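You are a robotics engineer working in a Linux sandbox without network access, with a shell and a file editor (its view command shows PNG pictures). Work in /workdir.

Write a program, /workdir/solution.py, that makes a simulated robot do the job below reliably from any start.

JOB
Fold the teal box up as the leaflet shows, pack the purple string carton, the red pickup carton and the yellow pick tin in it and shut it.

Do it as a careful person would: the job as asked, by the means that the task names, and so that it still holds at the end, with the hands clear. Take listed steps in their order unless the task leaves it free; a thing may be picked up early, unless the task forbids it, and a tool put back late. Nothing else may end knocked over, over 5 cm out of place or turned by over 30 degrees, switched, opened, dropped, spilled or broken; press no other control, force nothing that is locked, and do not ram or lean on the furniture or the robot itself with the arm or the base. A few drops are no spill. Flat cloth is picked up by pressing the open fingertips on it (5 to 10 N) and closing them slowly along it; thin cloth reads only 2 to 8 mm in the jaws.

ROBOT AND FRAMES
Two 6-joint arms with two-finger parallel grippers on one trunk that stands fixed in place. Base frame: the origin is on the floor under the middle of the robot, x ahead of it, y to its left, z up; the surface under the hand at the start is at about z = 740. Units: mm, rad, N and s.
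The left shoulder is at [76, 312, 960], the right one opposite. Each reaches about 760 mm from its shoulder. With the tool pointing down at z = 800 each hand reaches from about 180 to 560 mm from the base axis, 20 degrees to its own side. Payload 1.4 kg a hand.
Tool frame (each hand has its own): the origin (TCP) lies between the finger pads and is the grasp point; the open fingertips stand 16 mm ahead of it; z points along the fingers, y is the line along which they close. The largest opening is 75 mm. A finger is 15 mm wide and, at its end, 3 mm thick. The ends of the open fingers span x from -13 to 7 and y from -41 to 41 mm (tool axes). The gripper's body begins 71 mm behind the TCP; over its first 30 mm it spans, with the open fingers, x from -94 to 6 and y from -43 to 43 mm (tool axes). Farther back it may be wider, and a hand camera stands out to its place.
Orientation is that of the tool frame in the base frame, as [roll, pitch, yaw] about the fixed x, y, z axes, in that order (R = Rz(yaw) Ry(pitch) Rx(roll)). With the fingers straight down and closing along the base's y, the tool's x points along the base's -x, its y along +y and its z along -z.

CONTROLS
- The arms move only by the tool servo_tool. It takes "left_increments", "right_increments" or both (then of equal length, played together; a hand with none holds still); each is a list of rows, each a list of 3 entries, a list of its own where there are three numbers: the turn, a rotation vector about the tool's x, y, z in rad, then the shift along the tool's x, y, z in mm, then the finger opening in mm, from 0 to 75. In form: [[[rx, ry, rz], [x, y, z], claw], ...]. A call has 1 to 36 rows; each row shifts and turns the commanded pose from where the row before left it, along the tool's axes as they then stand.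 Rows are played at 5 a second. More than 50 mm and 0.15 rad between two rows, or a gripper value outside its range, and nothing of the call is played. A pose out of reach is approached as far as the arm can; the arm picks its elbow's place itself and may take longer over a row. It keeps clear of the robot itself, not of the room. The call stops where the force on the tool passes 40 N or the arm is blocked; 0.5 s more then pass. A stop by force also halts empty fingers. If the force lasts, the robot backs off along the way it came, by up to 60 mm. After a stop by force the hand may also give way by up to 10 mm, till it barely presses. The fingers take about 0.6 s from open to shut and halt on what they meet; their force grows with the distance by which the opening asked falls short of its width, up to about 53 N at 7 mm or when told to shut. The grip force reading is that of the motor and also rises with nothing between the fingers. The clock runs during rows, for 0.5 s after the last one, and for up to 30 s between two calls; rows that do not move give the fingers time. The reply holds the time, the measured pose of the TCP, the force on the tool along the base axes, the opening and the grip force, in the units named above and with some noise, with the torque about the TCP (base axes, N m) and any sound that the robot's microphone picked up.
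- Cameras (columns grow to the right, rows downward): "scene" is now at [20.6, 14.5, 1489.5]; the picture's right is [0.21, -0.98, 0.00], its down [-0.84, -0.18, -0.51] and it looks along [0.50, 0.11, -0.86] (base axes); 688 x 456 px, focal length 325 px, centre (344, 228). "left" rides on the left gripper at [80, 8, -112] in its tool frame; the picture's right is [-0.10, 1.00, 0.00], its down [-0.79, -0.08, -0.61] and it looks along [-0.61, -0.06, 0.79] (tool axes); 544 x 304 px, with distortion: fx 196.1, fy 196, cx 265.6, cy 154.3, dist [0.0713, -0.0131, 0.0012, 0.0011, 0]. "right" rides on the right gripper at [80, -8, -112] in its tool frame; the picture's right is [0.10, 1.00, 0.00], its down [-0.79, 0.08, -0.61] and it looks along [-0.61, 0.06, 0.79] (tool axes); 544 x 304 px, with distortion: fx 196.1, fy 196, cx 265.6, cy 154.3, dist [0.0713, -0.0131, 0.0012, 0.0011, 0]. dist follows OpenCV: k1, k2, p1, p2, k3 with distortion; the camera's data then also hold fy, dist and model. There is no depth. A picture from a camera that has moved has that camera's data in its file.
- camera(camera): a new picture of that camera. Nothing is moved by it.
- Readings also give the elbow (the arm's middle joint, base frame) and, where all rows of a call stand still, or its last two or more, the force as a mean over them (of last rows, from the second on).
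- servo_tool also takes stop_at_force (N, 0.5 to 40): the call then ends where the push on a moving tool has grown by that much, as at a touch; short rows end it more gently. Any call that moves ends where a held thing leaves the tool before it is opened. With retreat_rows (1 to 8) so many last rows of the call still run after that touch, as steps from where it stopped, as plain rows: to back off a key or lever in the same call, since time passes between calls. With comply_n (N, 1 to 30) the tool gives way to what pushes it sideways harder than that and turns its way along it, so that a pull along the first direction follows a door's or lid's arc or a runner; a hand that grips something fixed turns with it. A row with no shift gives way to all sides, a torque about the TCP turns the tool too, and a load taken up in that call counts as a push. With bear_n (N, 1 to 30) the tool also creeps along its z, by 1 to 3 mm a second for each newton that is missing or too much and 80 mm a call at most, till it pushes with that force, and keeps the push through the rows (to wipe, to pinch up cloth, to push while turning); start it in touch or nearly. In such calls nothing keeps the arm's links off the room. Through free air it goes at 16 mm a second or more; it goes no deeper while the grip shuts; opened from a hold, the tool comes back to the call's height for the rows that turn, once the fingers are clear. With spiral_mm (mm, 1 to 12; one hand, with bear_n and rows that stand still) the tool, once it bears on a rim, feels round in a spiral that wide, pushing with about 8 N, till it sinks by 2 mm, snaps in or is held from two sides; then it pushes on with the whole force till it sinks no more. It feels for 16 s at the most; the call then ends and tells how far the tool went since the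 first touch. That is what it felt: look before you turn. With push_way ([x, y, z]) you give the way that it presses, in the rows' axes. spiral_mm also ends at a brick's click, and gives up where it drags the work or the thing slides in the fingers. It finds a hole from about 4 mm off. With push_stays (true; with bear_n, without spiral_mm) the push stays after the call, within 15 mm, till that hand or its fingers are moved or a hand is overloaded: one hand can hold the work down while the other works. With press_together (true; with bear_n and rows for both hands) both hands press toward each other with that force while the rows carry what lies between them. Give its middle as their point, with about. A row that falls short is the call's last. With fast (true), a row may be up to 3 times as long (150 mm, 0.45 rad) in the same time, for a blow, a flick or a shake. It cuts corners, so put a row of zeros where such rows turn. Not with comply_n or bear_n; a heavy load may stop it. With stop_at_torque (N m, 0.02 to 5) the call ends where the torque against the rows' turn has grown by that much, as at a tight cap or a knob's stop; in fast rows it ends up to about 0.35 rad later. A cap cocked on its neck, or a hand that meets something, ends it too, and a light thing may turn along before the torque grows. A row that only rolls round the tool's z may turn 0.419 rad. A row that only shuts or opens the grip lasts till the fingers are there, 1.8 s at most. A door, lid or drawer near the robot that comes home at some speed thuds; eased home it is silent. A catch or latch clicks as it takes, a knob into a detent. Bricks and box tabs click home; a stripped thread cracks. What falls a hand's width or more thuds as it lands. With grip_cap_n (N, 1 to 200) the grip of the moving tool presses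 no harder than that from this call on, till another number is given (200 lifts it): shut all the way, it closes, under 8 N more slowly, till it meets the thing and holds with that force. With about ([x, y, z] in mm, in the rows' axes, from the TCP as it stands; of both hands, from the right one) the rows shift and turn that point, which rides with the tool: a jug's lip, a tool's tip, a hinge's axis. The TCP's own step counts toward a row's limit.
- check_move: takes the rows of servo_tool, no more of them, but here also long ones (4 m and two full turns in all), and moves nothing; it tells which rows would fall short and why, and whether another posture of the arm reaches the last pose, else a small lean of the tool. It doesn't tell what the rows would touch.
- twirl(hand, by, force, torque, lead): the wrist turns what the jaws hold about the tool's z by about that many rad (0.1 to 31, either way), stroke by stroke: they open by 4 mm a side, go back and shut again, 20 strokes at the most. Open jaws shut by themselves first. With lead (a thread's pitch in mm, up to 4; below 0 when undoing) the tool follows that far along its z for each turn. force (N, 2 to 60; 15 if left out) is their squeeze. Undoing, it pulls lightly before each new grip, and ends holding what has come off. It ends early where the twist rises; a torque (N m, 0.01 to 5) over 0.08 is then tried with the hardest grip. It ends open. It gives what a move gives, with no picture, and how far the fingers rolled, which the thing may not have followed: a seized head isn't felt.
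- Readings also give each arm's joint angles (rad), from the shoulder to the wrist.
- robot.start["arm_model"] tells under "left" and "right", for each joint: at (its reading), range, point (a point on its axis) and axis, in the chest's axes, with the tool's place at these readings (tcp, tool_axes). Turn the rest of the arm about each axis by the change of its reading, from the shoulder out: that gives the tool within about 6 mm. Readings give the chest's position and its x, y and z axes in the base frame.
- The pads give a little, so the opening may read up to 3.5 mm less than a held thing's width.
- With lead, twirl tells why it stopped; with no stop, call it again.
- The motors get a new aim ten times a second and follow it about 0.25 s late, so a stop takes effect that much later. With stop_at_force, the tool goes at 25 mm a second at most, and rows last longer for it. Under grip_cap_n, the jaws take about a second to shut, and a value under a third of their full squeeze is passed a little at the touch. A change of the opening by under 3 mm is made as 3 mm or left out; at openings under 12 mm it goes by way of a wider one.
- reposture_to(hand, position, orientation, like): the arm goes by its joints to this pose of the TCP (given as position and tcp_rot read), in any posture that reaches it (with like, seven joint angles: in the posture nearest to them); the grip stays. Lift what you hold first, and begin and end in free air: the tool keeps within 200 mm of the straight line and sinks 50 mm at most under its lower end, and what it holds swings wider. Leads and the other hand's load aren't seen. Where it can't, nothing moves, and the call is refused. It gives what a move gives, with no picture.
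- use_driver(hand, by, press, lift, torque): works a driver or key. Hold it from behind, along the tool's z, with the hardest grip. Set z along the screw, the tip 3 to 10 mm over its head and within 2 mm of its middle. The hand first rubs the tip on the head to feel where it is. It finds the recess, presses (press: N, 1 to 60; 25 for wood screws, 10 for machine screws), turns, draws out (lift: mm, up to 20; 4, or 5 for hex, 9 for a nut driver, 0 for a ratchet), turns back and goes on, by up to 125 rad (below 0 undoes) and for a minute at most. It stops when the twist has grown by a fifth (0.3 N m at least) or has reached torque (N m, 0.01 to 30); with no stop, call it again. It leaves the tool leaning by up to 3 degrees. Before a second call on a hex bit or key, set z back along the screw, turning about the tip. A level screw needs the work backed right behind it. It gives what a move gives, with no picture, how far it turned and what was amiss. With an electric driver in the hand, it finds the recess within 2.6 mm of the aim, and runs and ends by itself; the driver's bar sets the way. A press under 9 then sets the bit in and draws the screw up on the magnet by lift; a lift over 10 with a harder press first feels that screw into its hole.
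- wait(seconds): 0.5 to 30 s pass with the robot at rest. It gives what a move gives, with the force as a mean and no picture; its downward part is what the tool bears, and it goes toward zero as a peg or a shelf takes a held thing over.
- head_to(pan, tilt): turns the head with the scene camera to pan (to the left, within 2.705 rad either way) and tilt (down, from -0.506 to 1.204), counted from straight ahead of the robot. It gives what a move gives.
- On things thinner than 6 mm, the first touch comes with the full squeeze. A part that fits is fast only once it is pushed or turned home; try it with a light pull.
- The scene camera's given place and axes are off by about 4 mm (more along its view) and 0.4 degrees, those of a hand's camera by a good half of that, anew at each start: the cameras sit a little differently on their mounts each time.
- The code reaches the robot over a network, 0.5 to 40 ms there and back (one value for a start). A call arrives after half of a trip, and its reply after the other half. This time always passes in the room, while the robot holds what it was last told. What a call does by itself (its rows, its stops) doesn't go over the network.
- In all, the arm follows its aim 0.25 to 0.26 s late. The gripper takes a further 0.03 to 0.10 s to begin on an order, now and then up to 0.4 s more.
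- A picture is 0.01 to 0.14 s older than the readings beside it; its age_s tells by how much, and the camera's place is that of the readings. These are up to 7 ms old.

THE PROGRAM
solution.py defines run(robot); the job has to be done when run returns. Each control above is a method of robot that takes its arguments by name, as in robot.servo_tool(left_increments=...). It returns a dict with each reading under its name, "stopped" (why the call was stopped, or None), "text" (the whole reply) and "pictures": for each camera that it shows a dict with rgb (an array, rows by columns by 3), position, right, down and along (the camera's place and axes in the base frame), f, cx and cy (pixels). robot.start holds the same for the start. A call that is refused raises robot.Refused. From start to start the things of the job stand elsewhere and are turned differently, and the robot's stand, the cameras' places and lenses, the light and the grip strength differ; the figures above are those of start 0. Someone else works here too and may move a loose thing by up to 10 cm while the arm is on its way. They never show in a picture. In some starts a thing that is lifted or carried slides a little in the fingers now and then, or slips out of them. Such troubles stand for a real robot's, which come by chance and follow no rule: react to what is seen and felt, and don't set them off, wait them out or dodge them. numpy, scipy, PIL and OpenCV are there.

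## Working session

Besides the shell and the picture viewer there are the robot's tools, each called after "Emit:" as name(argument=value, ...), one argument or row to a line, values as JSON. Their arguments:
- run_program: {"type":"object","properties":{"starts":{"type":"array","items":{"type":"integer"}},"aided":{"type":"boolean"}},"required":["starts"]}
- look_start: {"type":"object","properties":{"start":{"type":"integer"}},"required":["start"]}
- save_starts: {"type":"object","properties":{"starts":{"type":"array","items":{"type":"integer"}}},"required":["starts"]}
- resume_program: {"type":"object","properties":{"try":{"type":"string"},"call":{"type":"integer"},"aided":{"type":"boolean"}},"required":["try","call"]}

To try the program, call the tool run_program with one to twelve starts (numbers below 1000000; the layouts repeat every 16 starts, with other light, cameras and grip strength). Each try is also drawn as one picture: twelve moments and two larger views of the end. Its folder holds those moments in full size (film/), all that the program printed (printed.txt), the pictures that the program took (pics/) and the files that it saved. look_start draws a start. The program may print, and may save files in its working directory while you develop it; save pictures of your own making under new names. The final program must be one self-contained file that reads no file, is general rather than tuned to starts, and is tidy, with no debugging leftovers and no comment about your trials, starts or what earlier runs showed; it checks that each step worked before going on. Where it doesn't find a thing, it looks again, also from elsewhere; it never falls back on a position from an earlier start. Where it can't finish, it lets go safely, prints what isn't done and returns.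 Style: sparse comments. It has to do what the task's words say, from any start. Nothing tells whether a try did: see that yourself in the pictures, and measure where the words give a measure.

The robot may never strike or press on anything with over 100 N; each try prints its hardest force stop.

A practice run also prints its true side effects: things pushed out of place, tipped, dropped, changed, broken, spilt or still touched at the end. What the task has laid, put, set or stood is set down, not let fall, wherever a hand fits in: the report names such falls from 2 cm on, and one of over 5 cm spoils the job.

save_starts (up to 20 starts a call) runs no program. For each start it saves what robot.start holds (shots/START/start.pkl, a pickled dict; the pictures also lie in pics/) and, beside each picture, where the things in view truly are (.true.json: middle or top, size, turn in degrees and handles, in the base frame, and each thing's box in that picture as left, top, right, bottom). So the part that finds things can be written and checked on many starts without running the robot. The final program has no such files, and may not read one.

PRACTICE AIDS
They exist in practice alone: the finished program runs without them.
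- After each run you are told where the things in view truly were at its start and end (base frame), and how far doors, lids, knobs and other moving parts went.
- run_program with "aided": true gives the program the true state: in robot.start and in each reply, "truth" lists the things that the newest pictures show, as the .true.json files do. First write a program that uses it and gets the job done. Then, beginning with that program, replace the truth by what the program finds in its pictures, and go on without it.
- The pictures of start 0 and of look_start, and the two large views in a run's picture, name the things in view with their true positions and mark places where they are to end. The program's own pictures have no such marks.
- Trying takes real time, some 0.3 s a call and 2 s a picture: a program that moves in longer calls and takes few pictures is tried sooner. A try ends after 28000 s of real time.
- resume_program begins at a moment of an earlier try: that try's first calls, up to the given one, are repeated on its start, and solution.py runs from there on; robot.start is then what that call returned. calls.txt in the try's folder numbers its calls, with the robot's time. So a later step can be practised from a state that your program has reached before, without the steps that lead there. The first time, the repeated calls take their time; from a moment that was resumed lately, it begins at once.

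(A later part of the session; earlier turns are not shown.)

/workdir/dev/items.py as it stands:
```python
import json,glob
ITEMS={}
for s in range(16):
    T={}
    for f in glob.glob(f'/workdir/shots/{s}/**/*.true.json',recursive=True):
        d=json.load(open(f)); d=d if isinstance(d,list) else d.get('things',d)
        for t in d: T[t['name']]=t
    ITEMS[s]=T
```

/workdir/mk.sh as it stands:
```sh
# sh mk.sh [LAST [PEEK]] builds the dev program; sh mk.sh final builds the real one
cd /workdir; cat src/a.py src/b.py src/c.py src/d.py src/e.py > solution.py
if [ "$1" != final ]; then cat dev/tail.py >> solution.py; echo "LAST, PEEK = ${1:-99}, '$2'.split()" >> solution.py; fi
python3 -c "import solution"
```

```bash
cd /workdir; sed -n 1,400p src/e.py
```

```text
# ---------------------------------------------------------------- poses at the box

def on_panel(box, panel, x, y, way, hand, opening=0, aside=0):
    """Fingertips at a point of a panel, in its plane, pointing the given way; hand tells on which side the camera is."""
    Q = box.frame(panel)[1] @ Rz(way) @ np.array([[0, 0, 1], [hand, 0, 0], [0, hand, 0]])
    return tip(box.point(x, y, CARD / 2 + aside, panel), Q, opening)


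def on_side(box, side, angle, r, lean, opening=0, aside=0):
    s = 1 if side == 'far side' else -1
    return on_panel(box.but({side: angle}), side, s * (101.5 + r), -20, 90 + s * (90 - lean), s, opening, aside)


def on_wall(box, x, z, opening=0, up=0):
    """Astride the folded front wall, from above; the left hand's place is at x < 0, where it has to lean more."""
    return altered(tip(box.point(x, 88.2, z), box.B @ Ry(-32 if x < 0 else -21) @ DOWN, opening), up)


def poke(box, panel, x, y, azimuth, elevation, off=1, opening=0):
    """Shut fingertips at the outer face of a panel."""
    Q = Rz(azimuth - 90) @ Rx(90 - elevation) @ DOWN if azimuth > 0 else Rz(azimuth + 90) @ Rx(elevation - 90) @ DOWN
    return tip(box.point(x, y, -off, panel), box.B @ Q, opening)


def rolled(box, angle, x):
    return box.turned(box.point(x, 0, 0), rot(box.B[:, 1] * np.radians(angle)))


def roll_of(box):
    return -np.degrees(np.arcsin(box.B[2, 0]))


# Pushes at the flat blank's edge: place and direction. It turns about the centre of its friction as it slides.
NUDGES = ([(s * x, y, -s, 0) for s in (1, -1) for x, y in ((153, 112), (155, -70), (142, -270))]
          + [(x, y, 0, -np.sign(y)) for x, y in ((126, 147.7), (-126, 147.7), (0, 203), (132, -147.7), (-132, -147.7))])
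CENTRE, GYRATION = (0, -73), 180


def twist(nudge):
    x, y, u, v = nudge
    return V(u, v, np.degrees((x - CENTRE[0]) * v - (y - CENTRE[1]) * u) / GYRATION ** 2)


def nudged(box, nudge, length, n=5):
    u, v, turn = twist(nudge) * length / n
    way = [box]
    for _ in range(n):
        box = box.turned(box.point(*CENTRE), Rz(turn))
        box = box.but(o=box.o + box.B @ Rz(-turn / 2) @ V(u, v, 0))
        way.append(box)
    return way[1:]


def require(condition, otherwise):
    if not condition:
        raise Setback(otherwise)


class Job(Rig):
    def __init__(self, robot):
        super().__init__(robot)
        self.holding = None
        self.setbacks = self.setbacks_here = 0

    # ------------------------------------------------------------ getting ready

    def survey(self):
        for arm in self.arms:
            self.park(arm)
        for pan in (-0.1, -0.5, 0.3):
            self.take(self.robot.head_to(pan=pan, tilt=1.05))
            view = self.view('scene')
            box = find_box(view, Box(np.zeros(3), np.eye(3)), range(-60, 61, 4))
            if trust([view], box) > 0.6:
                break
        else:
            raise Setback('the flat box is not to be seen')
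        seen = fit([view], box.level(), spread_of(6, 6, 0.5, 1, 0))[0]
        self.box = seen.level()
        c, C = camera_pose(view.picture)
        view.pose = corrected(view.pose, seen, self.box)
        self.scene_error = C.T @ (view.pose[0] - c), C.T @ view.pose[1]
        self.near, self.leaflet = find_table(view, self.box)
        self.end = self.box.cloud()[:, 1].min()
        self.find_items(view)

    def calibrate(self, arm, count):
        """Learn the arm's errors from what its camera sees of the flat blank in varied postures."""
        box, known, rng = self.box, arm.sights, np.random.default_rng(self.setbacks + len(arm.sights))
        picture, rim, tried = self.robot.start['pictures'][arm.name], box.rim()[0][RIM_CUT], 0
        for _ in range(3000):
            p = box.point(*rng.uniform((-100, -200, 80), (80, 140, 170)))
            azimuth = np.degrees(np.arctan2(p[1] - 300 * arm.side, p[0] - 60))
            pose = p, Rz(azimuth) @ Ry(rng.uniform(-40, 15)) @ Rx(rng.uniform(-30, 30)) @ Rz(rng.uniform(-100, 100)) @ DOWN, 0
            u = project(picture, (p + pose[1] @ arm.mount[0], pose[1] @ arm.mount[1]), rim)
            if ((u > 0) & (u < (544, 170))).all(1).mean() < 0.38 or self.room([{arm: [pose]}]) < ROOMY:
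                continue
            self.travel(arm, pose, rest=3)
            view, tried = self.view(arm.name), tried + 1
            seen = sight(view, box)
            if seen:
                arm.learn(arm.sights + [(arm.posture_of(view.picture), *seen)])
            if len(arm.sights) == len(known) + count or tried == count + 4:
                break
        enough, sights, arm.sights = len(arm.sights) >= len(known) + count - 1, arm.sights, known
        self.park(arm)
        self.look()
        require(enough and np.linalg.norm((self.box.place - box.place) * (1, 1, 3)) < 4, 'the blank was not seen lying still')
        arm.sights = sights

    def lay_out(self):
        """Push the blank by its edges till its near side juts over the table's edge."""
        right, x = self.right, self.near + 124

        def worth(y):
            box = self.box.placed(x, y, 0)
            room = min(self.box_room([box]), self.box_room([box.placed(x, y - 30, 0)]), self.room(self.choose(self.hold_options(box))[1]))
            return min(room, 0.12) - 0.0008 * abs(y - self.box.o[1])
        for _ in range(12):
            goal = self.box.placed(x, max(self.box.o[1] + np.arange(-90, 91, 15), key=worth), 0)
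            if (abs(self.box.place - goal.place) < (7, 16, 4.5)).all():
                return
            way, (reach, press, push, end) = self.plan_nudge(goal)
            self.begin(reach)
            self.go(press, step=6)
            self.go(push, step=12)
            for _ in range(2):
                lag = (tip_of(end[right][0]) - tip_of(right.pose)) * (1, 1, 0)
                self.go({right: [(right.goal[0] + 0.9 * lag, *right.goal[1:])]})
            self.box = way[-1]
            self.go({right: [altered(right.pose, up=4), altered(right.pose, up=50)]}, rest=0)
            self.park(right)
            self.look()
        raise Setback('the blank does not go where it is pushed')

    def plan_nudge(self, goal):
        """Split the blank's way to the goal into pushes, and plan the longest that the hand can make."""
        box, nudges, weights = self.box, list(NUDGES), V(1 / 3, 1 / 8, 1 / 1.5)
        turn = goal.place[2] - box.place[2]
        wanted = V(*((goal.point(*CENTRE) - box.point(*CENTRE)) @ box.B @ Rz(turn / 2))[:2], turn)
        while nudges:
            lengths = nnls(np.array([(*(twist(nudge) * weights), 0.015) for nudge in nudges]).T, V(*(wanted * weights), 0))[0]
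            nudge, length = nudges.pop(lengths.argmax()), min(lengths.max(), 60)
            way = nudged(box, nudge, length)
            worth, plan = self.choose(self.nudge_options(nudge, way), floor=-0.03)
            gaps = np.array([(self.leaflet_gap(cloud), self.item_gap(cloud)) for cloud in (b.cloud() for b in [box] + way)])
            if plan and length > 1 and (gaps[1:] > np.minimum(0, gaps[0] - 2)).all():
                return way, plan
        raise Setback('the blank cannot be pushed')

    def nudge_options(self, nudge, way):
        right, (x, y, u, v) = self.right, nudge
        reach = [box.point(x - off * u, y - off * v)[0] - self.near for box, off in ((self.box, 14), (way[-1], 0))]
        if min(reach) < 8 and max(reach) > -10:
            return
        for spin in ((90, -90) if u else (0,)):
            for lean in ((0, 15, 30, 40) if u <= 0 else (0, -15)):
                def pose(box, off=3, z=0):
                    Q = box.B @ Ry(-lean) @ Rz(spin) @ DOWN
                    return tip(box.point(x - off * u, y - off * v, z) - 7 * Q[:, 0] * bool(lean and v), Q)
                yield 0.001 * abs(lean - 10), [
                    {right: [pose(self.box, 12, 70), pose(self.box, 12, 12)]},
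                    {right: [right.pushing(pose(self.box, 12), V(0, 0, -2.5))]},
                    {right: [right.pushing(pose(box), V(0, 0, -2.5)) for box in [self.box] + way]}, {right: [pose(way[-1])]}]

    # ------------------------------------------------------------ holding and moving the box

    def hold_options(self, box):
        left, right = self.arms

        def under(y, z, opening=OPEN):
            return tip(box.point(-10, y, z), box.B @ Rx(-40) @ DOWN, opening, 1)
        for yaw in (20, 50, 90, 105):
            for lean in ((0, 8) if yaw < 90 else (0, 10, 18, 26)):
                press = [tip(box.point(-145, -30, z), box.B @ Ry(lean) @ Rz(yaw) @ DOWN) for z in (45, 15, -3.5)]
                press[2] = right.pushing(press[2], V(0, 0, -3))
                yield 0.0005 * yaw + 0.002 * lean, [
                    {right: press[:2], left: [under(230, 110)]}, {right: press[2:]},
                    {left: [under(235, 50), under(212, 18), under(178, 2)]}, {right: press[1::-1]},
                    {left: [under(178 - 25 * t, 2, OPEN * (1 - t)) for t in shares(10)]}]

    def take_hold(self):
        """Tip the blank over the table's edge, so that the left hand gets a finger under the inner wall, and pinch that."""
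        left, right = self.arms
        self.lay_out()
        reach, press, enter, release, pinch = self.choose(self.hold_options(self.box))[1]
        flat = self.box
        self.begin(reach)
        self.go(press, rest=2, step=2)
        for _ in range(4):
            self.box = max((flat.turned(V(self.near, 0, TABLE), Ry(-a)) for a in range(0, 36, 2)), key=partial(merit, [self.view('scene')]))
            if roll_of(self.box) < -15:
                break
            self.go({right: [altered(right.goal, up=-3)]}, rest=2, step=2)
        tipped, self.box = roll_of(self.box) < -13, flat
        require(tipped, 'the blank does not tip')
        self.go(enter, rest=2, step=8)
        self.go({right: release[right][:1]}, rest=0, step=3)
        self.go(release, rest=0)
        self.go(pinch, rest=4)
        self.box = flat.placed(*flat.point(0, -28)[:2], flat.place[2]).but({'wall top': 11, 'inner wall': 30})
        self.park(right)
        self.check_grip(left)
        self.holding = 'inner wall'
        self.look()

    def take_hold_again(self):
        """Pin the base, and pinch the inner wall where it stands bent up from the table."""
        left, right = self.arms
        self.expect({'inner wall': (0, 18, 40)})
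        self.look()
        box = self.box
        pin = self.pin(box)
        self.begin({right: pin[:2]}, rest=0)
        self.go({right: pin[2:]}, step=8)
        self.begin({left: [tip(box.point(-10, y, z), box.B @ Rx(-55) @ DOWN, 40, 1) for y, z in ((235, 60), (215, 3), (180, 3))]}, step=10)
        self.go({left: [tip(box.point(-10, 173, 14), box.B @ Rx(-40) @ DOWN)]}, rest=4, step=4)
        self.go({right: pin[1::-1]}, rest=0)
        self.box = box.but({'wall top': 11, 'inner wall': 30})
        self.park(right)
        self.check_grip(left)
        self.holding = 'inner wall'
        self.look()

    def pin(self, box):
        poses = [tip(box.point(22, -40, z), box.B @ Rx(15) @ DOWN) for z in (100, 10, CARD)]
        return poses[:2] + [self.right.pushing(poses[2], V(0, 0, -14))]

    def check_grip(self, arm, layers=1):
        require(0.9 < arm.width < 11 if layers == 1 else 6 < arm.width < 12.5, f'the {arm.name} hand has missed the card')

    def hold_blank(self):
        """The left hand's pose on the inner wall for any pose of the box, to carry it or to pin it."""
        if self.holding != 'inner wall' or self.left.width < 0.9:
            self.let_go(self.left)
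            self.take_hold_again()
        x, y, z = (tip_of(self.left.pose) - self.box.o) @ self.box.B
        across = self.box.B.T @ self.left.pose[1][:, 0]
        Q = Rz(np.degrees(np.arctan2(-across[1], -across[0]))) @ Rx(-40) @ DOWN
        return lambda box, press=0: self.left.pushing(tip(box.point(x, y, np.clip(z, 16, 30)), box.B @ Q), V(0, 0, -press))

    def hold_wall(self, arm, x, z):
        """Take the box by its front wall; return the hand's pose for any pose of the box."""
        if arm is self.right or self.holding != ('front wall', x, z) or arm.width < 6:
            if arm is self.left and self.holding:
                self.let_go(arm)
            self.begin({arm: [on_wall(self.box, x, 78, 34), on_wall(self.box, x, z, 34)]})
            self.go({arm: [on_wall(self.box, x, z)]}, rest=3)
            self.check_grip(arm, 2)
            if arm is self.left:
                self.holding = 'front wall', x, z
        return lambda box, press=0: on_wall(box, x, z, up=-press)

    def let_go(self, arm):
        if arm is self.left:
            self.holding = None
        pose = altered(arm.pose, up=1, opening=min(OPEN, arm.width + 22))
        self.go({arm: [pose]}, rest=2, grip_cap_n=200)
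        ways = [[{arm: [altered(pose, up, back)]}] for up, back in ((0, 55), (30, 30), (55, 0), (20, 15))]
        self.go(self.choose((0.03 * k, way) for k, way in enumerate(ways))[1][0], rest=0)

    def box_room(self, way):
        """The leeway of a box that slides this way: from the items, the leaflet, the trunk and the table's edges."""
        end = way[-1].cloud()
        clear = min((self.item_gap(box.cloud()) - 4) / 100 / t for box, t in zip(way, shares(len(way))))
        return min(ROOMY, clear, self.leaflet_gap(end) / 100, trunk_gap(end) / 100,
                   (end[:, 0].mean() - self.near + 5) / 300, (way[-1].point(0, -150)[1] - self.end) / 300)

    def spot(self, home, options, arm, carry):
        """The place near home where the next step has the most room, or None if the box may stay."""
        def cost(place):
            return abs(place - home) @ (0.0008, 0.0005, 0.003)
        places = [home + V(dx, dy, turn) for dx in range(-80, 81, 20) for dy in range(-150, 61, 30) for turn in range(-30, 31, 10)]
        best, choice = -9.0, None
        for price, place in [(cost(self.box.place) - 0.04, None)] + sorted(((cost(place), place) for place in places), key=lambda c: c[0]):
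            if ROOMY - price <= best:
                continue
            way, floor = self.box.slid(self.box.place if place is None else place), best + price
            room = self.box_room(way)
            if room > floor:
                room = min(room, self.room([{arm: [carry(box) for box in way]}], floor=floor))
            if room > floor:
                room = min(room, self.choose(options(way[-1]), {arm: carry(way[-1])} if arm is self.left else (), floor)[0])
            if room > floor:
                best, choice = room - price, place
        return choice

    def arrange(self, home, options, carry, arm=None):
        """Slide the box to a good place for the next step, pin it there, and plan that step."""
        arm = arm or self.left
        place = self.spot(V(*home), options, arm, carry)
        if place is not None:
            if arm is self.left:
                self.park(self.right)
            way = [self.box] + self.box.slid(place)
            self.box = way[-1]
            self.go({arm: [carry(box) for box in way] + [carry(self.box), carry(self.box, 6)]}, rest=2, step=14)
            self.look()
        elif self.holding:
            self.go({arm: [carry(self.box, 6)]})
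        return self.choose(options(self.box), {arm: arm.pose} if arm is self.left else ())[1]

    def bend(self, plan, seconds, angles):
        """Pinch a panel with the right hand, hold it bent beyond its angle till the crease has set, and let it back."""
        reach, pinch, fold, leave = plan
        self.begin(reach)
        self.go(pinch, rest=3)
        self.check_grip(self.right)
        self.expect(angles)
        self.go(fold, rest=2)
        self.wait(seconds)
        self.go(leave, rest=2)
        self.look('right')

    # ------------------------------------------------------------ sides and ears

    def side_options(self, side, carry, flat):
        """Roll the blank about its other edge or the table's, so that the right hand can get round this side."""
        far = side == 'far side'
        for roll in ((-38, -44) if far else (15, 20)):
            box = rolled(flat, roll, max(self.near - flat.o[0], -142) if far else 150)
            for cost, plan in self.pinch_options(side, carry, box):
                yield cost + 0.005 * (abs(roll) - (38 if far else 15)), [{self.left: [carry(box, 1)]}] + plan

    def pinch_options(self, side, carry, box):
        s, right = 1 if side == 'far side' else -1, self.right
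        edge = box.point(155 * s, 0, panel=side)
        for bend in ((28, 34, 40) if s > 0 else (34, 40, 46)):
            below = 53.5 * sin(bend - box.angles[side]) + 12
            wide = min(OPEN, below + 22)
            for lean in (25, 35, 15):
                def pose(t):
                    return on_side(box, side, bend, 17, lean, wide * t, (wide / 2 - below) * t)

                def above(back, steeper):
                    p, Q, opening = altered(pose(1), back=back)
                    turn = rot(box.B[:, 1] * np.radians(-s * steeper))
                    return edge + turn @ (p - edge), turn @ Q, opening
                yield 0.006 * (bend - (28 if s > 0 else 34)) + 0.002 * abs(lean - 27), [
                    {right: [above(65, 20), above(40, 15), above(20, 6), pose(1)]}, {right: [pose(1 - t) for t in shares(5)]},
                    self.lowering(side, carry, box.but({side: bend}), 20, lean),
                    *self.first_fold(side, self.lowered(side, box), 20, lean)]

    def lowered(self, side, box):
        return box.placed(max(box.o[0] + (25 if side == 'far side' else -15), self.near + 25), *box.place[1:])

    def lowering(self, side, carry, box, r, lean):
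        flat = self.lowered(side, box)
        way = [box.but((), *blend((box.o, box.B, 0), (flat.o, flat.B, 0), t)[:2]) for t in shares(6)]
        angles = box.angles[side] + (90 - box.angles[side]) * shares(6)
        return {self.left: [carry(b, 2) for b in way], self.right: [on_side(b, side, a, r, lean) for b, a in zip(way, angles)]}

    def first_fold(self, side, box, r, lean):
        return [{self.right: [altered(on_side(box, side, a, r, lean), up=-6) for a in (95, 105, 115, 126)]},
                {self.right: [on_side(box, side, a, r, lean) for a in (115, 100, 85)] + [on_side(box, side, 80, d, lean, 60) for d in (r, 90)]}]

    def raise_side(self, side):
        left, right = self.arms
        if self.box.angles[side] > 52:
            return
        carry = self.hold_blank()
        home = V(365 if side == 'far side' else 425, -165, 0)
        place = self.spot(home, partial(self.side_options, side, carry), left, carry)
        way = [self.box] + self.box.slid(self.box.place if place is None else place)
        roll = self.choose(self.side_options(side, carry, way[-1]))[1][0][left][0]
        self.park(right)
        self.go({left: [carry(box) for box in way] + [roll]}, rest=2, step=12)
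        held = carry(way[-1], 1)
        self.box = way[-1].but(o=roll[0] + roll[1] @ held[1].T @ (way[-1].o - held[0]), B=roll[1] @ held[1].T @ way[-1].B)
        self.look(lifted=True)
        reach, pinch = self.choose(self.pinch_options(side, self.hold_blank(), self.box), {left: left.pose})[1][:2]
        self.begin(reach)
        self.expect({side: (0, 32, 50)})
        self.go(pinch, rest=4)
        self.check_grip(right)
        self.look(lifted=True)
        o, B = self.box.frame(side)
        r, lean = abs((tip_of(right.pose) - o) @ B[:, 0]) - 101.5, np.degrees(np.arcsin(right.goal[1][:, 2] @ B[:, 1]))
        self.go(self.lowering(side, self.hold_blank(), self.box, r, lean), rest=2)
        self.box = self.lowered(side, self.box)
        self.expect({side: (30, 68, 95)})
        fold, leave = self.first_fold(side, self.box, r, lean)
        self.go(fold, rest=5)
        self.go(leave, rest=2)
        self.look('right')
        require(self.box.angles[side] > 52, f'the {side} has not come up')

    def overbend_options(self, side, box):
        right = self.right
        for top in (150, 146):
            for lean in ((15, 25, 5) if side == 'far side' else (35, 25, 42)):
                def pose(angle, opening=0, r=14):
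                    return on_side(box, side, angle, r, lean, opening)
                yield 0.02 * (150 - top) + 0.001 * abs(lean - (15 if side == 'far side' else 35)), [
                    {right: [pose(80, 54, 90), pose(80, 54)]}, {right: [pose(80)]},
                    {right: [altered(pose(a), up=-6) for a in np.linspace(85, top, 8)]},
                    {right: [pose(a) for a in (140, 125, 110, 100, 90)] + [pose(90, 50), pose(90, 50, 95)]}]
```

```bash
cd /workdir; sed -n 400,820p src/e.py
```

```text
    def set_side(self, side):
        plan = self.arrange((390, -185, 0) if side == 'far side' else (365, -165, 0), partial(self.overbend_options, side), self.hold_blank())
        ears = {side.replace('side', ear): (-27, -14, 3) for ear in ('front ear', 'back ear')}
        self.bend(plan, 10, {side: (55, 87, 100), **ears})
        require(self.box.angles[side] > 81, f'the {side} springs back too far')

    def ear_options(self, ear, box):
        right, side = self.right, ear.split()[0] + ' side'
        s, end = 1 if 'far' in ear else -1, 1 if 'front' in ear else -1
        start = max(box.angles[ear], 12)
        # At the far ears the sloping edge of the finger faces the side wall, so it has to keep off the crease.
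        for r in (41, 37, 33):
            for lean in ((-14, -7, 0) if s > 0 else (0, 10, -10)):
                def pose(angle, opening=0, back=0):
                    bent = box.but({side: 87, ear: angle})
                    return altered(on_panel(bent, ear, 142 if s > 0 else -138, end * (88.2 + r), 90 + s * (90 - end * lean), -end, opening), back=back)
                shift = pose(box.angles[ear])[0] - pose(start)[0]
                yield 0.006 * (41 - r) + 0.002 * abs(lean + 14 * (s > 0)), [
                    {right: [(p + shift, Q, w) for p, Q, w in (pose(start, 55, 45), pose(start, 55))]}, {right: [pose(start)]},
                    {right: [pose(a) for a in np.linspace(start, 150, 10)[1:]]},
                    {right: [pose(a) for a in (135, 120, 105, 90)] + [pose(90, 40), pose(90, 40, 45)]}]

    def fold_ear(self, ear):
        if self.box.angles[ear] < 70:
            self.bend(self.arrange((392, -230, 0), partial(self.ear_options, ear), self.hold_blank()), 5, {ear: (-20, 85, 105)})
            require(self.box.angles[ear] >= 70, f'the {ear} is not folded in')

    # ------------------------------------------------------------ front wall

    def front_wall_options(self, box):
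        left, right = self.arms
        pin = self.pin(box)

        def hand(elevation):
            return box.B @ Rx(elevation - 90) @ Ry(-np.interp(elevation, (45, 88), (0, 21))) @ DOWN

        def lower_finger(y, z, elevation, opening, inward=0, down=0):
            return left.pushing(tip(box.point(0, y, z), hand(elevation), opening, 1), box.B @ V(0, -inward, -down), 1)

        def behind(angle, r, elevation, opening, force=0, off=0):
            wall = box.but({'front wall': angle})
            pose = tip(wall.point(0, 91.5 + r, -off, 'front wall'), hand(elevation), opening, 1)
            return left.pushing(pose, wall.frame('front wall')[1][:, 2] * force, 1)

        def astride(bend, inward, down, z, off=0):
            top = np.interp(bend, (50, 100, 180), (48, 78, 88))
            wall = box.but({'front wall': 90, 'wall top': top, 'inner wall': bend - top})
            outer = wall.point(0, 90 + z, 0, 'front wall')
            span = (outer - wall.point(0, 179.4, -off, 'inner wall')) @ box.B
            pose = tip(outer, hand(np.clip(np.degrees(np.arctan2(span[1], -span[2])), 33, 88)), np.linalg.norm(span), 1)
            return left.pushing(pose, box.B @ V(0, -inward, -down))

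        def deep(z, width, down=0, opening=None):
            return altered(left.pushing(tip(box.point(-5, 90.5, z), hand(86), width, 1), V(0, 0, -down)), opening=opening)
        yield 0, [
            {right: pin[:2]}, {right: pin[2:]},
            {left: [lower_finger(165, 22, 35, 17), lower_finger(137, 8, 35, 17, 1.5)]}, {left: [lower_finger(138, 8, 35, 0, 1, 1)]},
            {left: [lower_finger(y, 3, elevation, 0, 0, 9) for y, elevation in ((141, 40), (145, 55), (145, 70), (145, 88))]},
            {left: [behind(angle, 56, 88, 0, force) for angle, force in ((3, 0), (15, 3), (30, 5), (45, 6), (62, 6))]},
            {left: [behind(35, 56, 84, 0), behind(35, 57, 82, 30, off=8), lower_finger(160, 20, 60, OPEN)]},
            {left: [lower_finger(165, 9, 36, OPEN), lower_finger(134, 10, 33, OPEN)],
             right: [right.pushing(tip(box.point(22, -40, CARD), pin[0][1]), box.B @ V(0, 3, -15))]},
            {left: [behind(a, 44, 33, OPEN, np.interp(a, (25, 60, 88, 90), (0, 5.5, 8.5, 10))) for a in (25, 35, 45, 55, 65, 72, 80, 88, 90)]},
            {left: [astride(*a) for a in ((55, 10, 0, 45, 6), (75, 9, 4, 41), (95, 8, 8, 35), (115, 7, 10, 30),
                                          (130, 6, 10, 28), (145, 5, 10, 27), (160, 4, 9, 26))]},
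            {left: [deep(22, 22, 6), deep(14, 26, 7), deep(7, 30, 7), deep(7, 30), deep(8, 22), deep(8, 14), deep(8, 9, opening=0)]},
            {left: [deep(9, 9, opening=30), altered(deep(9, 9, opening=30), up=70)], right: pin[1::-1]}]

    def fold_front_wall(self):
        left, right = self.arms
        plan = self.arrange((392, -230, 0), self.front_wall_options, self.hold_blank())
        reach, pin, deepen, pinch, bend, lift, release, under, raise_up, roll_over, squeeze, leave = plan
        self.begin(reach, rest=0)
        self.go(pin, step=6)
        self.holding = None
        self.go({left: [left.pose, altered(left.pose, up=3, opening=17)] + deepen[left]}, step=10)
        self.go(pinch, rest=3)
        self.check_grip(left)
        self.expect({'front wall': (0, 90, 96)})
        self.go(bend, rest=2)
        self.wait(6)
        self.go(lift, rest=2)
        self.go(release)
        self.go(under)
        self.go(raise_up, rest=2, step=15)
        for pose in roll_over[left] + squeeze[left]:
            self.go({left: [pose]}, rest=2, step=12)
        self.check_grip(left, 2)
        self.box = self.box.but({'wall top': 88, 'inner wall': 92, **{k: 89 for k in CREASES if 'side' in k or 'front ear' in k}})
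        self.go({left: leave[left][:1]}, rest=2)
        self.go(leave, rest=0)
        self.park(right)
        self.look()
        require(self.box.angles['front wall'] > 82, 'the front wall has sprung open')

    def lock_options(self, box):
        left = self.left
        for x in (-10, -40):
            for azimuth in (0, 25, -20):
                Q = box.B @ Rz(azimuth) @ Rx(-60) @ DOWN
                pose = box.point(x, 84.5, 57) - 6 * Q[:, 1], Q, 0
                yield 0.001 * abs(x) + 0.002 * abs(azimuth), [
                    {left: [altered(pose, up=30), altered(pose, up=4)]},
                    {left: [left.pushing(pose, V(0, 0, -force)) for force in (0, 4, 8, 12, 16 + 4 * self.setbacks_here)]}]

    def lock_front_wall(self):
        """Press the wall's top with the flank of a finger till the tabs click into the base."""
        left = self.left
        if self.setbacks_here:
            self.hold_wall(left, -10, 8)
            self.let_go(left)
            self.park(left)
            self.look()
        reach, press = self.choose(self.lock_options(self.box))[1]
        self.begin(reach, step=10)
        self.go(press, rest=5, step=8)
        self.go({left: press[left][::-1] + reach[left][::-1]}, step=12)
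        self.park(left)
        self.expect({'front wall': (30, 90, 96)})
        self.look()
        require(self.clicks >= 2 and self.box.angles['front wall'] > 80, 'the tabs have not clicked home')

    # ------------------------------------------------------------ back wall, wings and flap

    def pitch_options(self, box):
        hinge = box.point(0, -91.5)
        way = [on_wall(box.turned(hinge, rot(box.B[:, 0] * np.radians(a))), 10, 22, up=-8) for a in (10, 20, 35, 50, 65, 76, 84)]
        yield 0, [{self.right: way}, {self.right: way[-2::-1] + [on_wall(box, 10, 22)]},
                  {self.right: [on_wall(box, 10, 22, 40), on_wall(box, 10, 75, 40)]}]

    def break_back_wall(self):
        """Tip the tray back onto its back wall, since lifting the lid would bend only the lid's crease."""
        if self.box.angles['back wall'] > 18:
            return
        pitch, lower, leave = self.arrange((440, -160, -15), self.pitch_options, self.hold_wall(self.right, 10, 21), self.right)
        self.expect({'back wall': (0, 30, 55)})
        self.go(pitch, rest=2)
        self.wait(4)
        self.go(lower)
        self.go(leave, rest=0)
        self.park(self.right)
        self.look()
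        require(self.box.angles['back wall'] > 18, 'the back wall has not bent')

    def back_wall_options(self, box):
        right, start = self.right, box.angles['back wall']
        for azimuth in (62, 50, 75):
            def pose(back, lid, r, elevation, off=3):
                return poke(box.but({'back wall': back, 'lid': lid}), 'lid', -30, -r, azimuth, elevation, off)
            way = [pose(*a) for a in ((start + 5, 0, 290, 20), (48, 0, 255, 23), (62, 0, 225, 25), (75, 0, 205, 25), (90, 2, 205, 25))]
            over = [pose(*a) for a in ((90, 8, 240, 30), (90, 20, 270, 35), (90, 37, 280, 45))]
            yield 0.001 * abs(azimuth - 62), [
                {right: [pose(start, 0, 390, 20, 45), pose(start, 0, 300, 20, 35)]}, {right: way}, {right: over},
                {right: over[-2::-1] + way[:1:-1] + [pose(42, 10, 260, 22, 25), pose(42, 10, 380, 22, 45)]}]

    def raise_back_wall(self):
        reach, lift, over, leave = self.arrange((445, -160, -15), self.back_wall_options, self.hold_wall(self.left, -25, 17))
        self.begin(reach)
        self.expect({'back wall': (20, 40, 65), 'lid': (0, 12, 35)})
        self.go(lift)
        self.wait(2)
        self.go(over)
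        self.wait(6)
        self.go(leave)
        self.park(self.right)
        self.look()
        require(self.box.angles['back wall'] + self.box.angles['lid'] > 40, 'the back wall has not come up')

    def wing_options(self, wing, box):
        right, s = self.right, 1 if wing == 'far wing' else -1
        start, low = max(box.angles[wing], 8), box.angles['lid']
        for high in ((50, 36) if s > 0 else (30, 40, 20)):
            for lean in (15, 8, 0):
                def pose(angle, lid, opening=0, back=0):
                    return altered(on_panel(box.but({wing: angle, 'lid': lid}), wing, s * 129.8, -281.6, 90 + s * lean, s, opening), back=back)
                rest = max(low, 0.5 * high)
                yield 0.003 * (15 - lean), [
                    {right: [pose(start, low, 60, 45), pose(start, low, 60)]}, {right: [pose(start, low)]},
                    {right: [pose(start + (156 - start) * t, low + (high - low) * min(1, 1.5 * t)) for t in shares(10)]},
                    {right: [pose(140, high), pose(125, high), pose(106, (high + rest) / 2), pose(90, rest), pose(90, rest, 40), pose(90, rest, 40, 45)]}]

    def fold_wing(self, wing):
        plan = self.arrange((430, -135, -55), partial(self.wing_options, wing), self.hold_wall(self.left, -25, 17))
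        back = self.box.angles['back wall']
        self.bend(plan, 8, {wing: (0, 90, 110), 'back wall': (back - 12, back - 1, back + 9), 'lid': (6, 21, 36)})
        require(self.box.angles[wing] > 81, f'the {wing} springs back too far')

    def flap_options(self, box):
        right = self.right
        back, lid, start = box.angles['back wall'], box.angles['lid'], box.angles['flap'] + 5
        for lean in (30, 15):
            for x in (10, 40):
                def pose(angle, t, opening=0, off=0):
                    sink = t * (back + lid - 15) / 2
                    bent = box.but({'back wall': back - sink, 'lid': lid - sink, 'flap': angle})
                    return altered(on_panel(bent, 'flap', x, -344, 90 - lean, 1, opening), back=off)
                yield 0.001 * (30 - lean), [
                    {right: [pose(start, 0, 65, 50), pose(start, 0, 65)]}, {right: [pose(start, 0)]},
                    {right: [pose(start + (120 - start) * t, t) for t in shares(10)]},
                    {right: [pose(96, 0.8), pose(72, 0.4), pose(70, 0.15), pose(70, 0.15, 50), pose(70, 0.15, 50, 45)]}]

    def fold_flap(self):
        plan = self.arrange((420, -140, -10), self.flap_options, self.hold_wall(self.left, -25, 17))
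        self.bend(plan, 6, {'flap': (-10, 67, 90), 'back wall': (0, 8, 45), 'lid': (0, 20, 36)})
        require(self.box.angles['flap'] > 52, 'the flap springs back too far')

    # ------------------------------------------------------------ packing

    def pack_options(self, name, place, box):
        left, (length, width, _, _), slot = self.left, *ITEMS[name]
        azimuth = np.degrees(np.arctan2(place[1] - 300, place[0] - 60))
        inward, heading = -Rz(azimuth)[:, 0], box.place[2]
        source, target = V(*place[:2], TABLE + 7 + CARD * within(box, place)), box.point(*slot, CARD + 7)
        small = length < OPEN - 10
        for turn, size in ((0, width), (180, width), (90, length), (270, length))[:4 if small else 2]:
            yaw = azimuth + (place[2] + turn - azimuth + 180) % 360 - 180
            wide = min(OPEN, size + (12 if within(box, place) else 22))
            for lean in ((30, 25, 35, 40, 45) if small else (30, 25)):
                for roll in (0, -10, 10, -20, 20):
                    def pose(p, t, opening=0):
                        return tip(p, Rz(yaw + (heading - yaw) * t) @ Rx(roll * (1 - t)) @ Ry(-lean) @ DOWN, opening)
                    top, over = source + 25 * inward * (1 - within(box, place)) + V(0, 0, 72), target + V(0, 0, 68)
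                    yield 0.004 * abs(lean - 28) + 0.008 * abs(roll) + 0.05 * (size == length), [
                        {left: [pose(top - V(0, 0, 10), 0, wide), pose(source + V(0, 0, 28), 0, wide), pose(source, 0, wide)]},
                        {left: [pose(source + V(0, 0, 28), 0)] + [pose(top + (over - top) * t, t) for t in np.linspace(0, 1, 5)]},
                        {left: [pose(target + V(0, 0, 25), 1), pose(target, 1)]},
                        {left: [pose(target, 1, size + 10), pose(over, 1, size + 10)]}]

    def set_for_packing(self):
        self.park(self.right)
        self.arrange((405, -120, -20), self.slot_options, self.hold_wall(self.left, -25, 17))
        self.let_go(self.left)

    def slot_options(self, box):
        yield 0, [{self.left: [tip(box.point(*slot, z), box.B @ Ry(-30) @ DOWN, 60) for _, slot in ITEMS.values() for z in (10, 78)]}]

    def find(self, name):
        """The item's place, on the table or in the box; look from elsewhere if it is not seen."""
        for pan in (None, 0.3, -0.5):
            if pan is not None:
                self.take(self.robot.head_to(pan=pan, tilt=1.05))
            place = find_item(self.view('scene'), name, (self.near - 30, self.near + 560, -450, 550), box=self.box)
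            if pan is not None:
                self.take(self.robot.head_to(pan=-0.1, tilt=1.05))
            if place is not None:
                return place
        raise Setback(f'the {name} is not to be seen')

    def lies_well(self, name, place):
        x, y, _ = ((item_points(name, place) - self.box.o) @ self.box.B).T
        return abs(x).max() < 91 and -85 < y.min() and y.max() < 73

    def pack(self, name):
        left = self.left
        self.park(left)
        self.look()
        place = self.find(name)
        self.items.pop(name, None)
        if not self.lies_well(name, place):
            for _ in range(4):
                reach, carry, lower, leave = self.choose(self.pack_options(name, place, self.box))[1]
                self.travel(left, reach[left][0], rest=3)
                seen = find_item(self.view('left'), name, (place[0] - 150, place[0] + 150, place[1] - 150, place[1] + 150), box=self.box)
                require(seen is not None, f'the {name} is not where it was')
                place, far_off = seen, np.linalg.norm(seen[:2] - place[:2]) > 12
                if not far_off:
                    break
            reach, carry, lower, leave = self.choose(self.pack_options(name, place, self.box))[1]
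            self.begin(reach, rest=2)
            self.go({left: [altered(left.goal, opening=0)]}, rest=4, grip_cap_n=20)
            size = leave[left][0][2] - 10
            require(size - 6 < left.width < size + 4, f'the {name} is not in the jaws')
            self.holding = name
            self.go(carry)
            require(left.width > size - 6, f'the {name} has slipped out')
            self.go(lower, rest=2, step=15)
            self.holding = None
            self.go({left: leave[left][:1]}, rest=3, grip_cap_n=200)
            self.go(leave, rest=0)
            self.park(left)
            self.look()
            place = self.find(name)
        require(self.lies_well(name, place), f'the {name} does not lie well inside')
        self.items.pop(name, None)
        self.packed[name] = place

    # ------------------------------------------------------------ shutting

    def shut_options(self, box):
        left, right = self.arms
        start, low, flap = (box.angles[k] for k in ('back wall', 'lid', 'flap'))

        def shape(lid, back=90, tuck=flap):
            return box.but({'back wall': back, 'lid': lid, 'flap': tuck})

        def at_flap(lid, tuck, inward=0, down=0):
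            return left.pushing(poke(shape(lid, tuck=tuck), 'flap', 10, -339, -70, 42), box.B @ V(0, -inward, -down))

        def at_lid(lid):
            return poke(shape(lid), 'lid', -20, -265, 70, 55)
        stop = poke(shape(70), 'back wall', 10, -128, 75, 40)
        for azimuth in (50, 62, 40):
            def lifting(back, lid, r, elevation, off=2):
                return poke(shape(lid, back), 'lid', -20, -r, azimuth, elevation, off)
            over = [lifting(90, low + (62 - low) * t, 283 - 20 * t, 25 + 25 * t) for t in shares(4)]
            yield 0.001 * abs(azimuth - 50), [
                {right: [lifting(start, low, 350, 20, 20), lifting(start, low, 280, 20, 16)]},
                {right: [lifting(start + (90 - start) * t, low, 283, 20 + 5 * t) for t in np.linspace(0, 1, 7)]},
                {left: [on_wall(box, -25, 30, 30)]},
                {left: [on_wall(box, -25, 72, 30), tip(box.point(-25, 160, 85), box.B @ Ry(-21) @ DOWN)]}, {right: over},
                {left: [altered(at_flap(60, flap), back=45), at_flap(62, flap), at_flap(66, flap + 9)]},
                {right: [altered(over[-1], back=50), altered(stop, back=70), stop]},
                {left: [at_flap(68, 95, 2.5), at_flap(68, 110, 4), at_flap(76, 105, 3.5, 1), at_flap(81, 97, 3, 1)],
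                 right: [right.pushing(stop, box.B @ V(0, 2, 0))]},
                {right: [altered(stop, back=40), altered(at_lid(70), back=60), at_lid(72), at_lid(82)]},
                {left: [altered(at_flap(81, 97), back=50)]}, {right: [at_lid(90)]}]

    def shut(self):
        if self.box.angles['back wall'] + self.box.angles['lid'] < 160:
            plan = self.arrange((425, -130, -3), self.shut_options, self.hold_wall(self.left, -25, 30))
            reach, lift, release, away, over, touch, back_up, tuck, press, withdraw, _ = plan
            self.begin(reach)
            self.expect({'back wall': (0, 89, 93), 'lid': (15, 90, 96)})
            self.go(lift)
            self.holding = None
            self.go(release, rest=3)
            self.go(away)
            self.go(over)
            self.box = self.box.but({'lid': 60})
            self.begin(touch, rest=2)
            self.go(back_up, rest=2)
            self.go(tuck, rest=2, step=6)
            self.go(press, rest=2)
            self.go(withdraw, rest=2)
            self.box = self.box.but({'lid': 90, 'flap': 88})
        self.press_lid()
        for arm in self.arms:
            self.park(arm)
        self.expect({'back wall': (0, 89, 93), 'lid': (15, 90, 96)})
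        self.look()
        require(self.box.angles['back wall'] + self.box.angles['lid'] > 174, 'the lid stands ajar')

    def press_lid(self):
        right = self.right
        home = poke(self.box.but({'back wall': 90, 'lid': 90}), 'lid', -20, -265, 70, 55)
        if np.linalg.norm(right.goal[0] - home[0]) > 40:
            self.travel(right, altered(home, up=50))
        for force in range(0, 15, 2):
            self.go({right: [right.pushing(home, V(0, 0, -force))]}, rest=2, step=8)
            if right.pose[0][2] < home[0][2] + 0.5:
                break
        self.go({right: [home, altered(home, up=50)]}, rest=0)

    # ------------------------------------------------------------ the whole job

    def steps(self):
        yield 'find the box', self.survey
        yield 'calibrate the right arm', partial(self.calibrate, self.right, 6)
        yield 'lay the blank out', self.lay_out
        yield 'calibrate the right arm', partial(self.calibrate, self.right, 3)
        yield 'calibrate the left arm', partial(self.calibrate, self.left, 8)
        yield 'take hold of the blank', self.take_hold
        for side in ('near side', 'far side'):
            yield f'raise the {side}', partial(self.raise_side, side)
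            yield f'set the {side} upright', partial(self.set_side, side)
        for ear in ('near front ear', 'far front ear', 'far back ear', 'near back ear'):
            yield f'fold the {ear} in', partial(self.fold_ear, ear)
        yield 'fold the front wall', self.fold_front_wall
        yield 'lock the front wall', self.lock_front_wall
        yield 'bend the back wall', self.break_back_wall
        yield 'raise the back wall', self.raise_back_wall
        for wing in ('far wing', 'near wing'):
            yield f'fold the {wing} in', partial(self.fold_wing, wing)
        yield 'fold the flap in', self.fold_flap
        yield 'set the box ready', self.set_for_packing
        for name in ITEMS:
            yield f'pack the {name}', partial(self.pack, name)
        yield 'shut the lid', self.shut

    def recover(self):
        """Take the hands off, but for a sound hold on the box, and look afresh."""
        for arm in (self.right, self.left):
            if not arm.parked and (arm is self.right or not self.holding or arm.width < 0.9):
                self.let_go(arm)
                self.park(arm)
        if self.box:
            if self.holding == 'inner wall':
                self.go({self.left: [self.hold_blank()(self.box.level(), 6)]}, rest=2, step=12)
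            self.box = self.box.level()
            self.look()

    def attempt(self, step):
        """Try a step a few times; return what went wrong last, or None."""
        trouble = None
        for self.setbacks_here in range(4):
            try:
                if trouble:
                    self.recover()
                return step()
            except (Setback, self.robot.Refused) as setback:
                trouble = str(setback)
                self.setbacks += 1
        return trouble


def within(box, place):
    return bool((abs((V(*place[:2], TABLE) - box.o) @ box.B)[:2] < (100, 90)).all())


def run(robot):
    job = Job(robot)
    steps = list(job.steps())
    for k, (_, step) in enumerate(steps):
        trouble = job.attempt(step)
        if trouble:
            job.holding = None
            job.attempt(job.recover)
            print(f'Stopped, because {trouble}. Not done:', '; '.join(what for what, _ in steps[k:]))
            return
```

```bash
cd /workdir; cat dev/tail.py dev/mock.py dev/sub.py; ls runs | tail -8
```

```text
# ======== development harness
import pickle, time, traceback
np.set_printoptions(suppress=True, precision=1, linewidth=250)
LOG = None
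def log(*a):
    print(*a, file=LOG); LOG.flush()
NAMES = {'far side': 'left side', 'near side': 'right side', 'far front ear': 'left front ear', 'near front ear': 'right front ear', 'far back ear': 'left back ear', 'near back ear': 'right back ear', 'flap': 'lid flap', 'far wing': 'left lid wing', 'near wing': 'right lid wing'}
SHORT = dict(zip(CREASES, 'fs ns ffe nfe fbe nbe fw wt iw bw lid flap fwg nwg'.split()))
def brief(angles): return ' '.join('%s=%.0f' % (SHORT[k], a) for k, a in angles.items() if abs(a) > 1.5)
class Dev(Job):
    def __init__(self, robot):
        super().__init__(robot); self.truth = {}; self.shots = []; self.states = {}; self.clock = robot.start['clock']; self.calls = 0; self.see(robot.start)
    def see(self, r):
        for t in r.get('truth') or []: self.truth[t['name']] = t
    def true_state(self):
        t = self.truth.get('teal box')
        return 'T[%s %.0f tilt %s] ' % (V(*t['centre']), t['yaw'] % 360 - 180, t['tilt']) + brief({k: self.truth.get('teal box ' + NAMES.get(k, k), {}).get('now', 0) for k in CREASES}) if t else ''
    def take(self, r):
        self.clock = r['clock']; self.see(r); self.calls += 1
        extra = [l for l in r['text'].split('\n') if l and not l.startswith(('left_', 'right_', 'chest', 'head', 'clock', 'left joints', 'right joints', 'stops so far'))]
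        if extra: log('      !', [e[:60] if 'left the tool' in e else e[:220] for e in extra])
        self.forces = {a.name: V(*r[a.name + '_contact_force']) for a in self.arms}
        return super().take(r)
    def go(self, move, *a, **k):
        try: super().go(move, *a, **k)
        finally:
            who = [f.name for f in traceback.extract_stack()][-2]
            if self.box and who != 'travel' and hasattr(self, 'forces'):
                for arm in move: log('    %.0f %s %s' % (self.clock, who, arm.name[0]), (tip_of(arm.pose) - self.box.o) @ self.box.B, 'err', (arm.read[0] - arm.aim[0]) @ self.box.B, 'F', self.forces[arm.name] @ self.box.B, 'w', arm.width)
        if PEEK and who in PEEK: self.view('scene' if len(move) > 1 else next(iter(move)).name); log('        ', self.true_state())
    def view(self, camera):
        robot = self.robot; outer = self
        class Spy:
            def camera(self, camera):
                r = robot.camera(camera=camera); outer.see(r); outer.last_truth = r.get('truth'); outer.calls += 1; return r
        self.robot = Spy()
        try: v = super().view(camera)
        finally: self.robot = robot
        self.shots.append(dict(cam=camera, pic={**v.picture, 'rgb': cv2.imencode('.png', v.picture['rgb'])[1]}, pose=v.pose, balls=v.balls, truth=dict(self.truth), fresh=[t['name'] for t in self.last_truth or []], box=self.box and (self.box.o, self.box.B, self.box.angles), doubts=dict(self.doubts), clock=self.clock))
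        return v
    def look(self, *a, **k):
        d = list(self.doubts)
        try: views = super().look(*a, **k)
        except Setback: log('  look FAILED #%d' % (len(self.shots) - 1), self.true_state()); raise
        log('  look #%d %.0fs trust %.2f' % (len(self.shots) - len(views), self.clock, trust(views, self.box)), self.box.place, 'roll %.0f' % roll_of(self.box), brief({k: self.box.angles[k] for k in d}), '|', self.true_state())
        return views
    def spot(self, home, options, arm, carry):
        t = time.process_time(); p = super().spot(home, options, arm, carry); log('  spot', home, '->', p, '%.1fs' % (time.process_time() - t)); return p
    def choose(self, options, held=(), floor=-9.):
        w, p = super().choose(options, held, floor)
        who = [f.name for f in traceback.extract_stack()][-2]
        if who not in ('spot', 'worth', 'let_go') and p: log('  choose', who, 'worth %.2f room %.2f' % (w, self.room(p, held)))
        return w, p
    def plan_nudge(self, goal):
        way, p = super().plan_nudge(goal); log('  nudge', self.box.place, '->', way[-1].place, 'goal', goal.place); return way, p
    def recover(self):
        log('  RECOVER'); super().recover()
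    KEEP = 'box doubts items packed near end leaflet scene_error clicks holding setbacks truth calls'.split()
    def state(self): return pickle.dumps(({k: getattr(self, k) if k != 'box' else self.box and (self.box.o, self.box.B, self.box.angles) for k in self.KEEP}, [a.__dict__ for a in self.arms]))
    def restore(self, s):
        d, arms = pickle.loads(s); self.__dict__.update(d); self.box = self.box and Box(*self.box)
        if 'far' in d: self.leaflet = V(d['far'], 150); self.end = -480
        for a, e in zip(self.arms, arms): a.__dict__.update(e)
    def attempt(self, step):
        def logged():
            try: return step()
            except Exception as e:
                log('  SETBACK', repr(e), [f.name for f in traceback.extract_tb(e.__traceback__)][1:], self.true_state()); raise
        return super().attempt(logged)

def run(robot):
    global LOG
    LOG = open('log.txt', 'w')
    if robot.start['clock'] > 0: robot.start['pictures'] = {**pickle.load(open('/workdir/shots/0/start.pkl', 'rb'))['pictures'], **robot.start['pictures']}
    job = Dev(robot); steps = list(job.steps()); first = 0
    if robot.start['clock'] > 0:
        import glob
        key = np.r_[robot.start['left_position'], robot.start['right_position'], robot.start['clock']]
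        S = [e for f in sorted(glob.glob('/workdir/runs/*/steps.pkl')) for e in pickle.load(open(f, 'rb')).values()]
        e = min(S[::-1], key=lambda e: np.linalg.norm(e[0] - key)); log('resume', np.linalg.norm(e[0] - key)); first = e[1]; job.restore(e[2])
    t0 = time.time()
    try:
        for k, (what, step) in list(enumerate(steps))[first:LAST]:
            job.states[k] = (np.r_[job.left.read[0], job.right.read[0], job.clock], k, job.state()); pickle.dump(job.states, open('steps.pkl', 'wb'))
            log('STEP %d %s | call %d clock %.1f real %.0f' % (k, what, job.calls, job.clock, time.time() - t0))
            trouble = job.attempt(step)
            if k == 0: log('  table %.0f' % job.near, job.leaflet, job.box and job.box.place, {n[:3]: p for n, p in job.items.items()}, job.true_state())
            if trouble: log('GAVE UP', trouble); print('gave up at', what, trouble); break
        else:
            k += 1; job.states[k] = (np.r_[job.left.read[0], job.right.read[0], job.clock], k, job.state()); pickle.dump(job.states, open('steps.pkl', 'wb'))
            log('END %d | call %d clock %.1f' % (k, job.calls, job.clock), job.true_state())
    except Exception: log(traceback.format_exc()); print('crash')
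    finally: pickle.dump(job.shots, open('shots.pkl', 'wb'))
# dry run of all plans: python3 dev/mock.py START...
import sys,os,pickle,time,traceback; os.chdir('/tmp'); sys.path.insert(0,'/workdir/dev')
os.environ['OMP_NUM_THREADS']='1'; os.environ['OPENBLAS_NUM_THREADS']='1'
from items import ITEMS as TRUE
exec(''.join(open(f'/workdir/src/{n}.py').read() for n in 'abcde'))
np.set_printoptions(suppress=True,precision=1,linewidth=220)
EDGE={3:200,6:200,8:350,**dict.fromkeys((2,5,7,11,12,13,14),250),**dict.fromkeys((0,1,4,9,10,15),300)}
def require(c,o): pass
class R:
    class Refused(Exception): pass
    def head_to(self,**k): return None
class Mock(Job):
    def __init__(self,s):
        r=R(); r.start=pickle.load(open(f'/workdir/shots/{s}/start.pkl','rb')); super().__init__(r); self.s=s; self.clock=0; self.notes=[]
        self.T={n:V(*t['centre'][:2],t['yaw']) for n,t in TRUE[s].items() if n in ITEMS or n=='teal box'}
    def take(self,r): pass
    def wait(self,s): self.clock+=s
    def play(self,rows,options):
        for arm,path in rows.items():
            *arm.aim,arm.grip=path[-1]; arm.read=tuple(arm.aim); arm.width=max(arm.grip,3)
            if self.holding and self.holding[0]=='front wall' and arm is self.left: arm.width=8.5
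            m=min(arm.joints(*p[:2])[1] for p in path); tr=min(arm.body(arm.joints(*p[:2])[0],p[2])[1] for p in path)
            if m<0.01 or tr<0: self.notes.append('%s %s margin %.2f trunk %.0f'%([f.name for f in traceback.extract_stack()][-3],arm.name,m,tr))
        self.clock+=len(path)/5+.5
        return {}
    def check_grip(self,arm,layers=1): arm.width=3 if layers==1 else 8.5
    def survey(self):
        for arm in self.arms: self.park(arm)
        b=self.T['teal box']; self.box=Box(np.zeros(3),np.eye(3)).placed(b[0],b[1],b[2]%360-180); self.near=EDGE[self.s]; self.end=self.box.cloud()[:,1].min(); self.leaflet=V(self.near+385,b[1]+240)
        self.items={n:p for n,p in self.T.items() if n in ITEMS}
    def calibrate(self,arm,count): pass
    def view(self,c): return None
    def look(self,*a,lifted=False):
        self.doubts={}
        if not lifted: self.box=self.box.level()
    def find(self,name): return self.T[name]
    def spot(self,home,*a):
        t=time.process_time(); p=super().spot(home,*a); self.notes.append('spot %s %.1fs'%(p,time.process_time()-t)); return p
    def choose(self,options,held=(),floor=-9.):
        w,p=super().choose(options,held,floor); who=[f.name for f in traceback.extract_stack()][-2]
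        if who not in('spot','worth','let_go','lock_front_wall') and p:
            r=self.room(p,held); self.notes.append('%s w%.2f r%.2f'%(who,w,r)+(' '+self.why(p,held) if r<.05 else ''))
        return w,p
    def plan_nudge(self,goal):
        way,p=super().plan_nudge(goal); self.notes[-1:]=['%s'%(way[-1].place.round(),)]; return way,p
    def why(self,plan,held):
        out=[]; now=dict(held)
        for i,move in enumerate(plan):
          for k,st in enumerate(self.stations([move],now)):
            B=[]
            for arm,pose in st.items():
                q,m=arm.joints(*arm.read_of(*pose[:2])); b,tr=arm.body(q,pose[2]); B.append(b)
                j=np.minimum(q-arm.LIMITS[:,0],arm.LIMITS[:,1]-q).argmin()+1
                out+=[(v,f'{n}:{arm.name[0]}@{i}.{k}') for n,v in ((f'J{j}',m),('trunk',tr/100),('wall',self.leaflet_gap(b)/100),('item',self.item_gap(b)/100))]
            if len(B)==2: out+=[((np.linalg.norm(B[0][-1]-B[1][-1])-185)/100,f'wrists@{i}.{k}'),((gap(*B)+8)/100,f'arms@{i}.{k}')]
          now=st
        return min(out)[1]
    def pack(self,name):
        global find_item
        find_item=lambda *a,**k:self.T[name]
        super().pack(name)
def merit(*a): return -abs(roll_of(a[1])+18)
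if __name__=='__main__':
  for s in map(int,sys.argv[1:]):
    j=Mock(s); print('=== start',s,'edge',EDGE[s],j.T['teal box'])
    for k,(what,step) in list(enumerate(j.steps()))[:int(os.environ.get('LAST',99))]:
        t=time.process_time()
        try: step()
        except Exception as e: j.notes.append('FAIL '+repr(e)+str([(f.name,f.lineno) for f in traceback.extract_tb(e.__traceback__)][1:]))
        if j.notes: print(k,what[:22],'| %.0fs cpu %.0f |'%(j.clock,time.process_time()-t),j.box.place.round(),'; '.join(j.notes),flush=True)
        j.notes=[]
def sub(f,*pairs):
    f='/workdir/'+(f if '/' in f else 'src/'+f+'.py'); s=open(f).read()
    for a,b in zip(pairs[::2],pairs[1::2]):
        assert s.count(a)==1,(f,a,s.count(a)); s=s.replace(a,b)
    open(f,'w').write(s)
def cut(f,a,b,new):
    f='/workdir/src/'+f+'.py'; s=open(f).read(); i=s.index(a); j=s.index(b,i); open(f,'w').write(s[:i]+new+s[j:])
070_start8
071_start0
071_start11
071_start3
072_start0
073_start0
074_start0
075_start0
```

```bash
cd /workdir; sh mk.sh 99 ""
```

```text
(no output)
```

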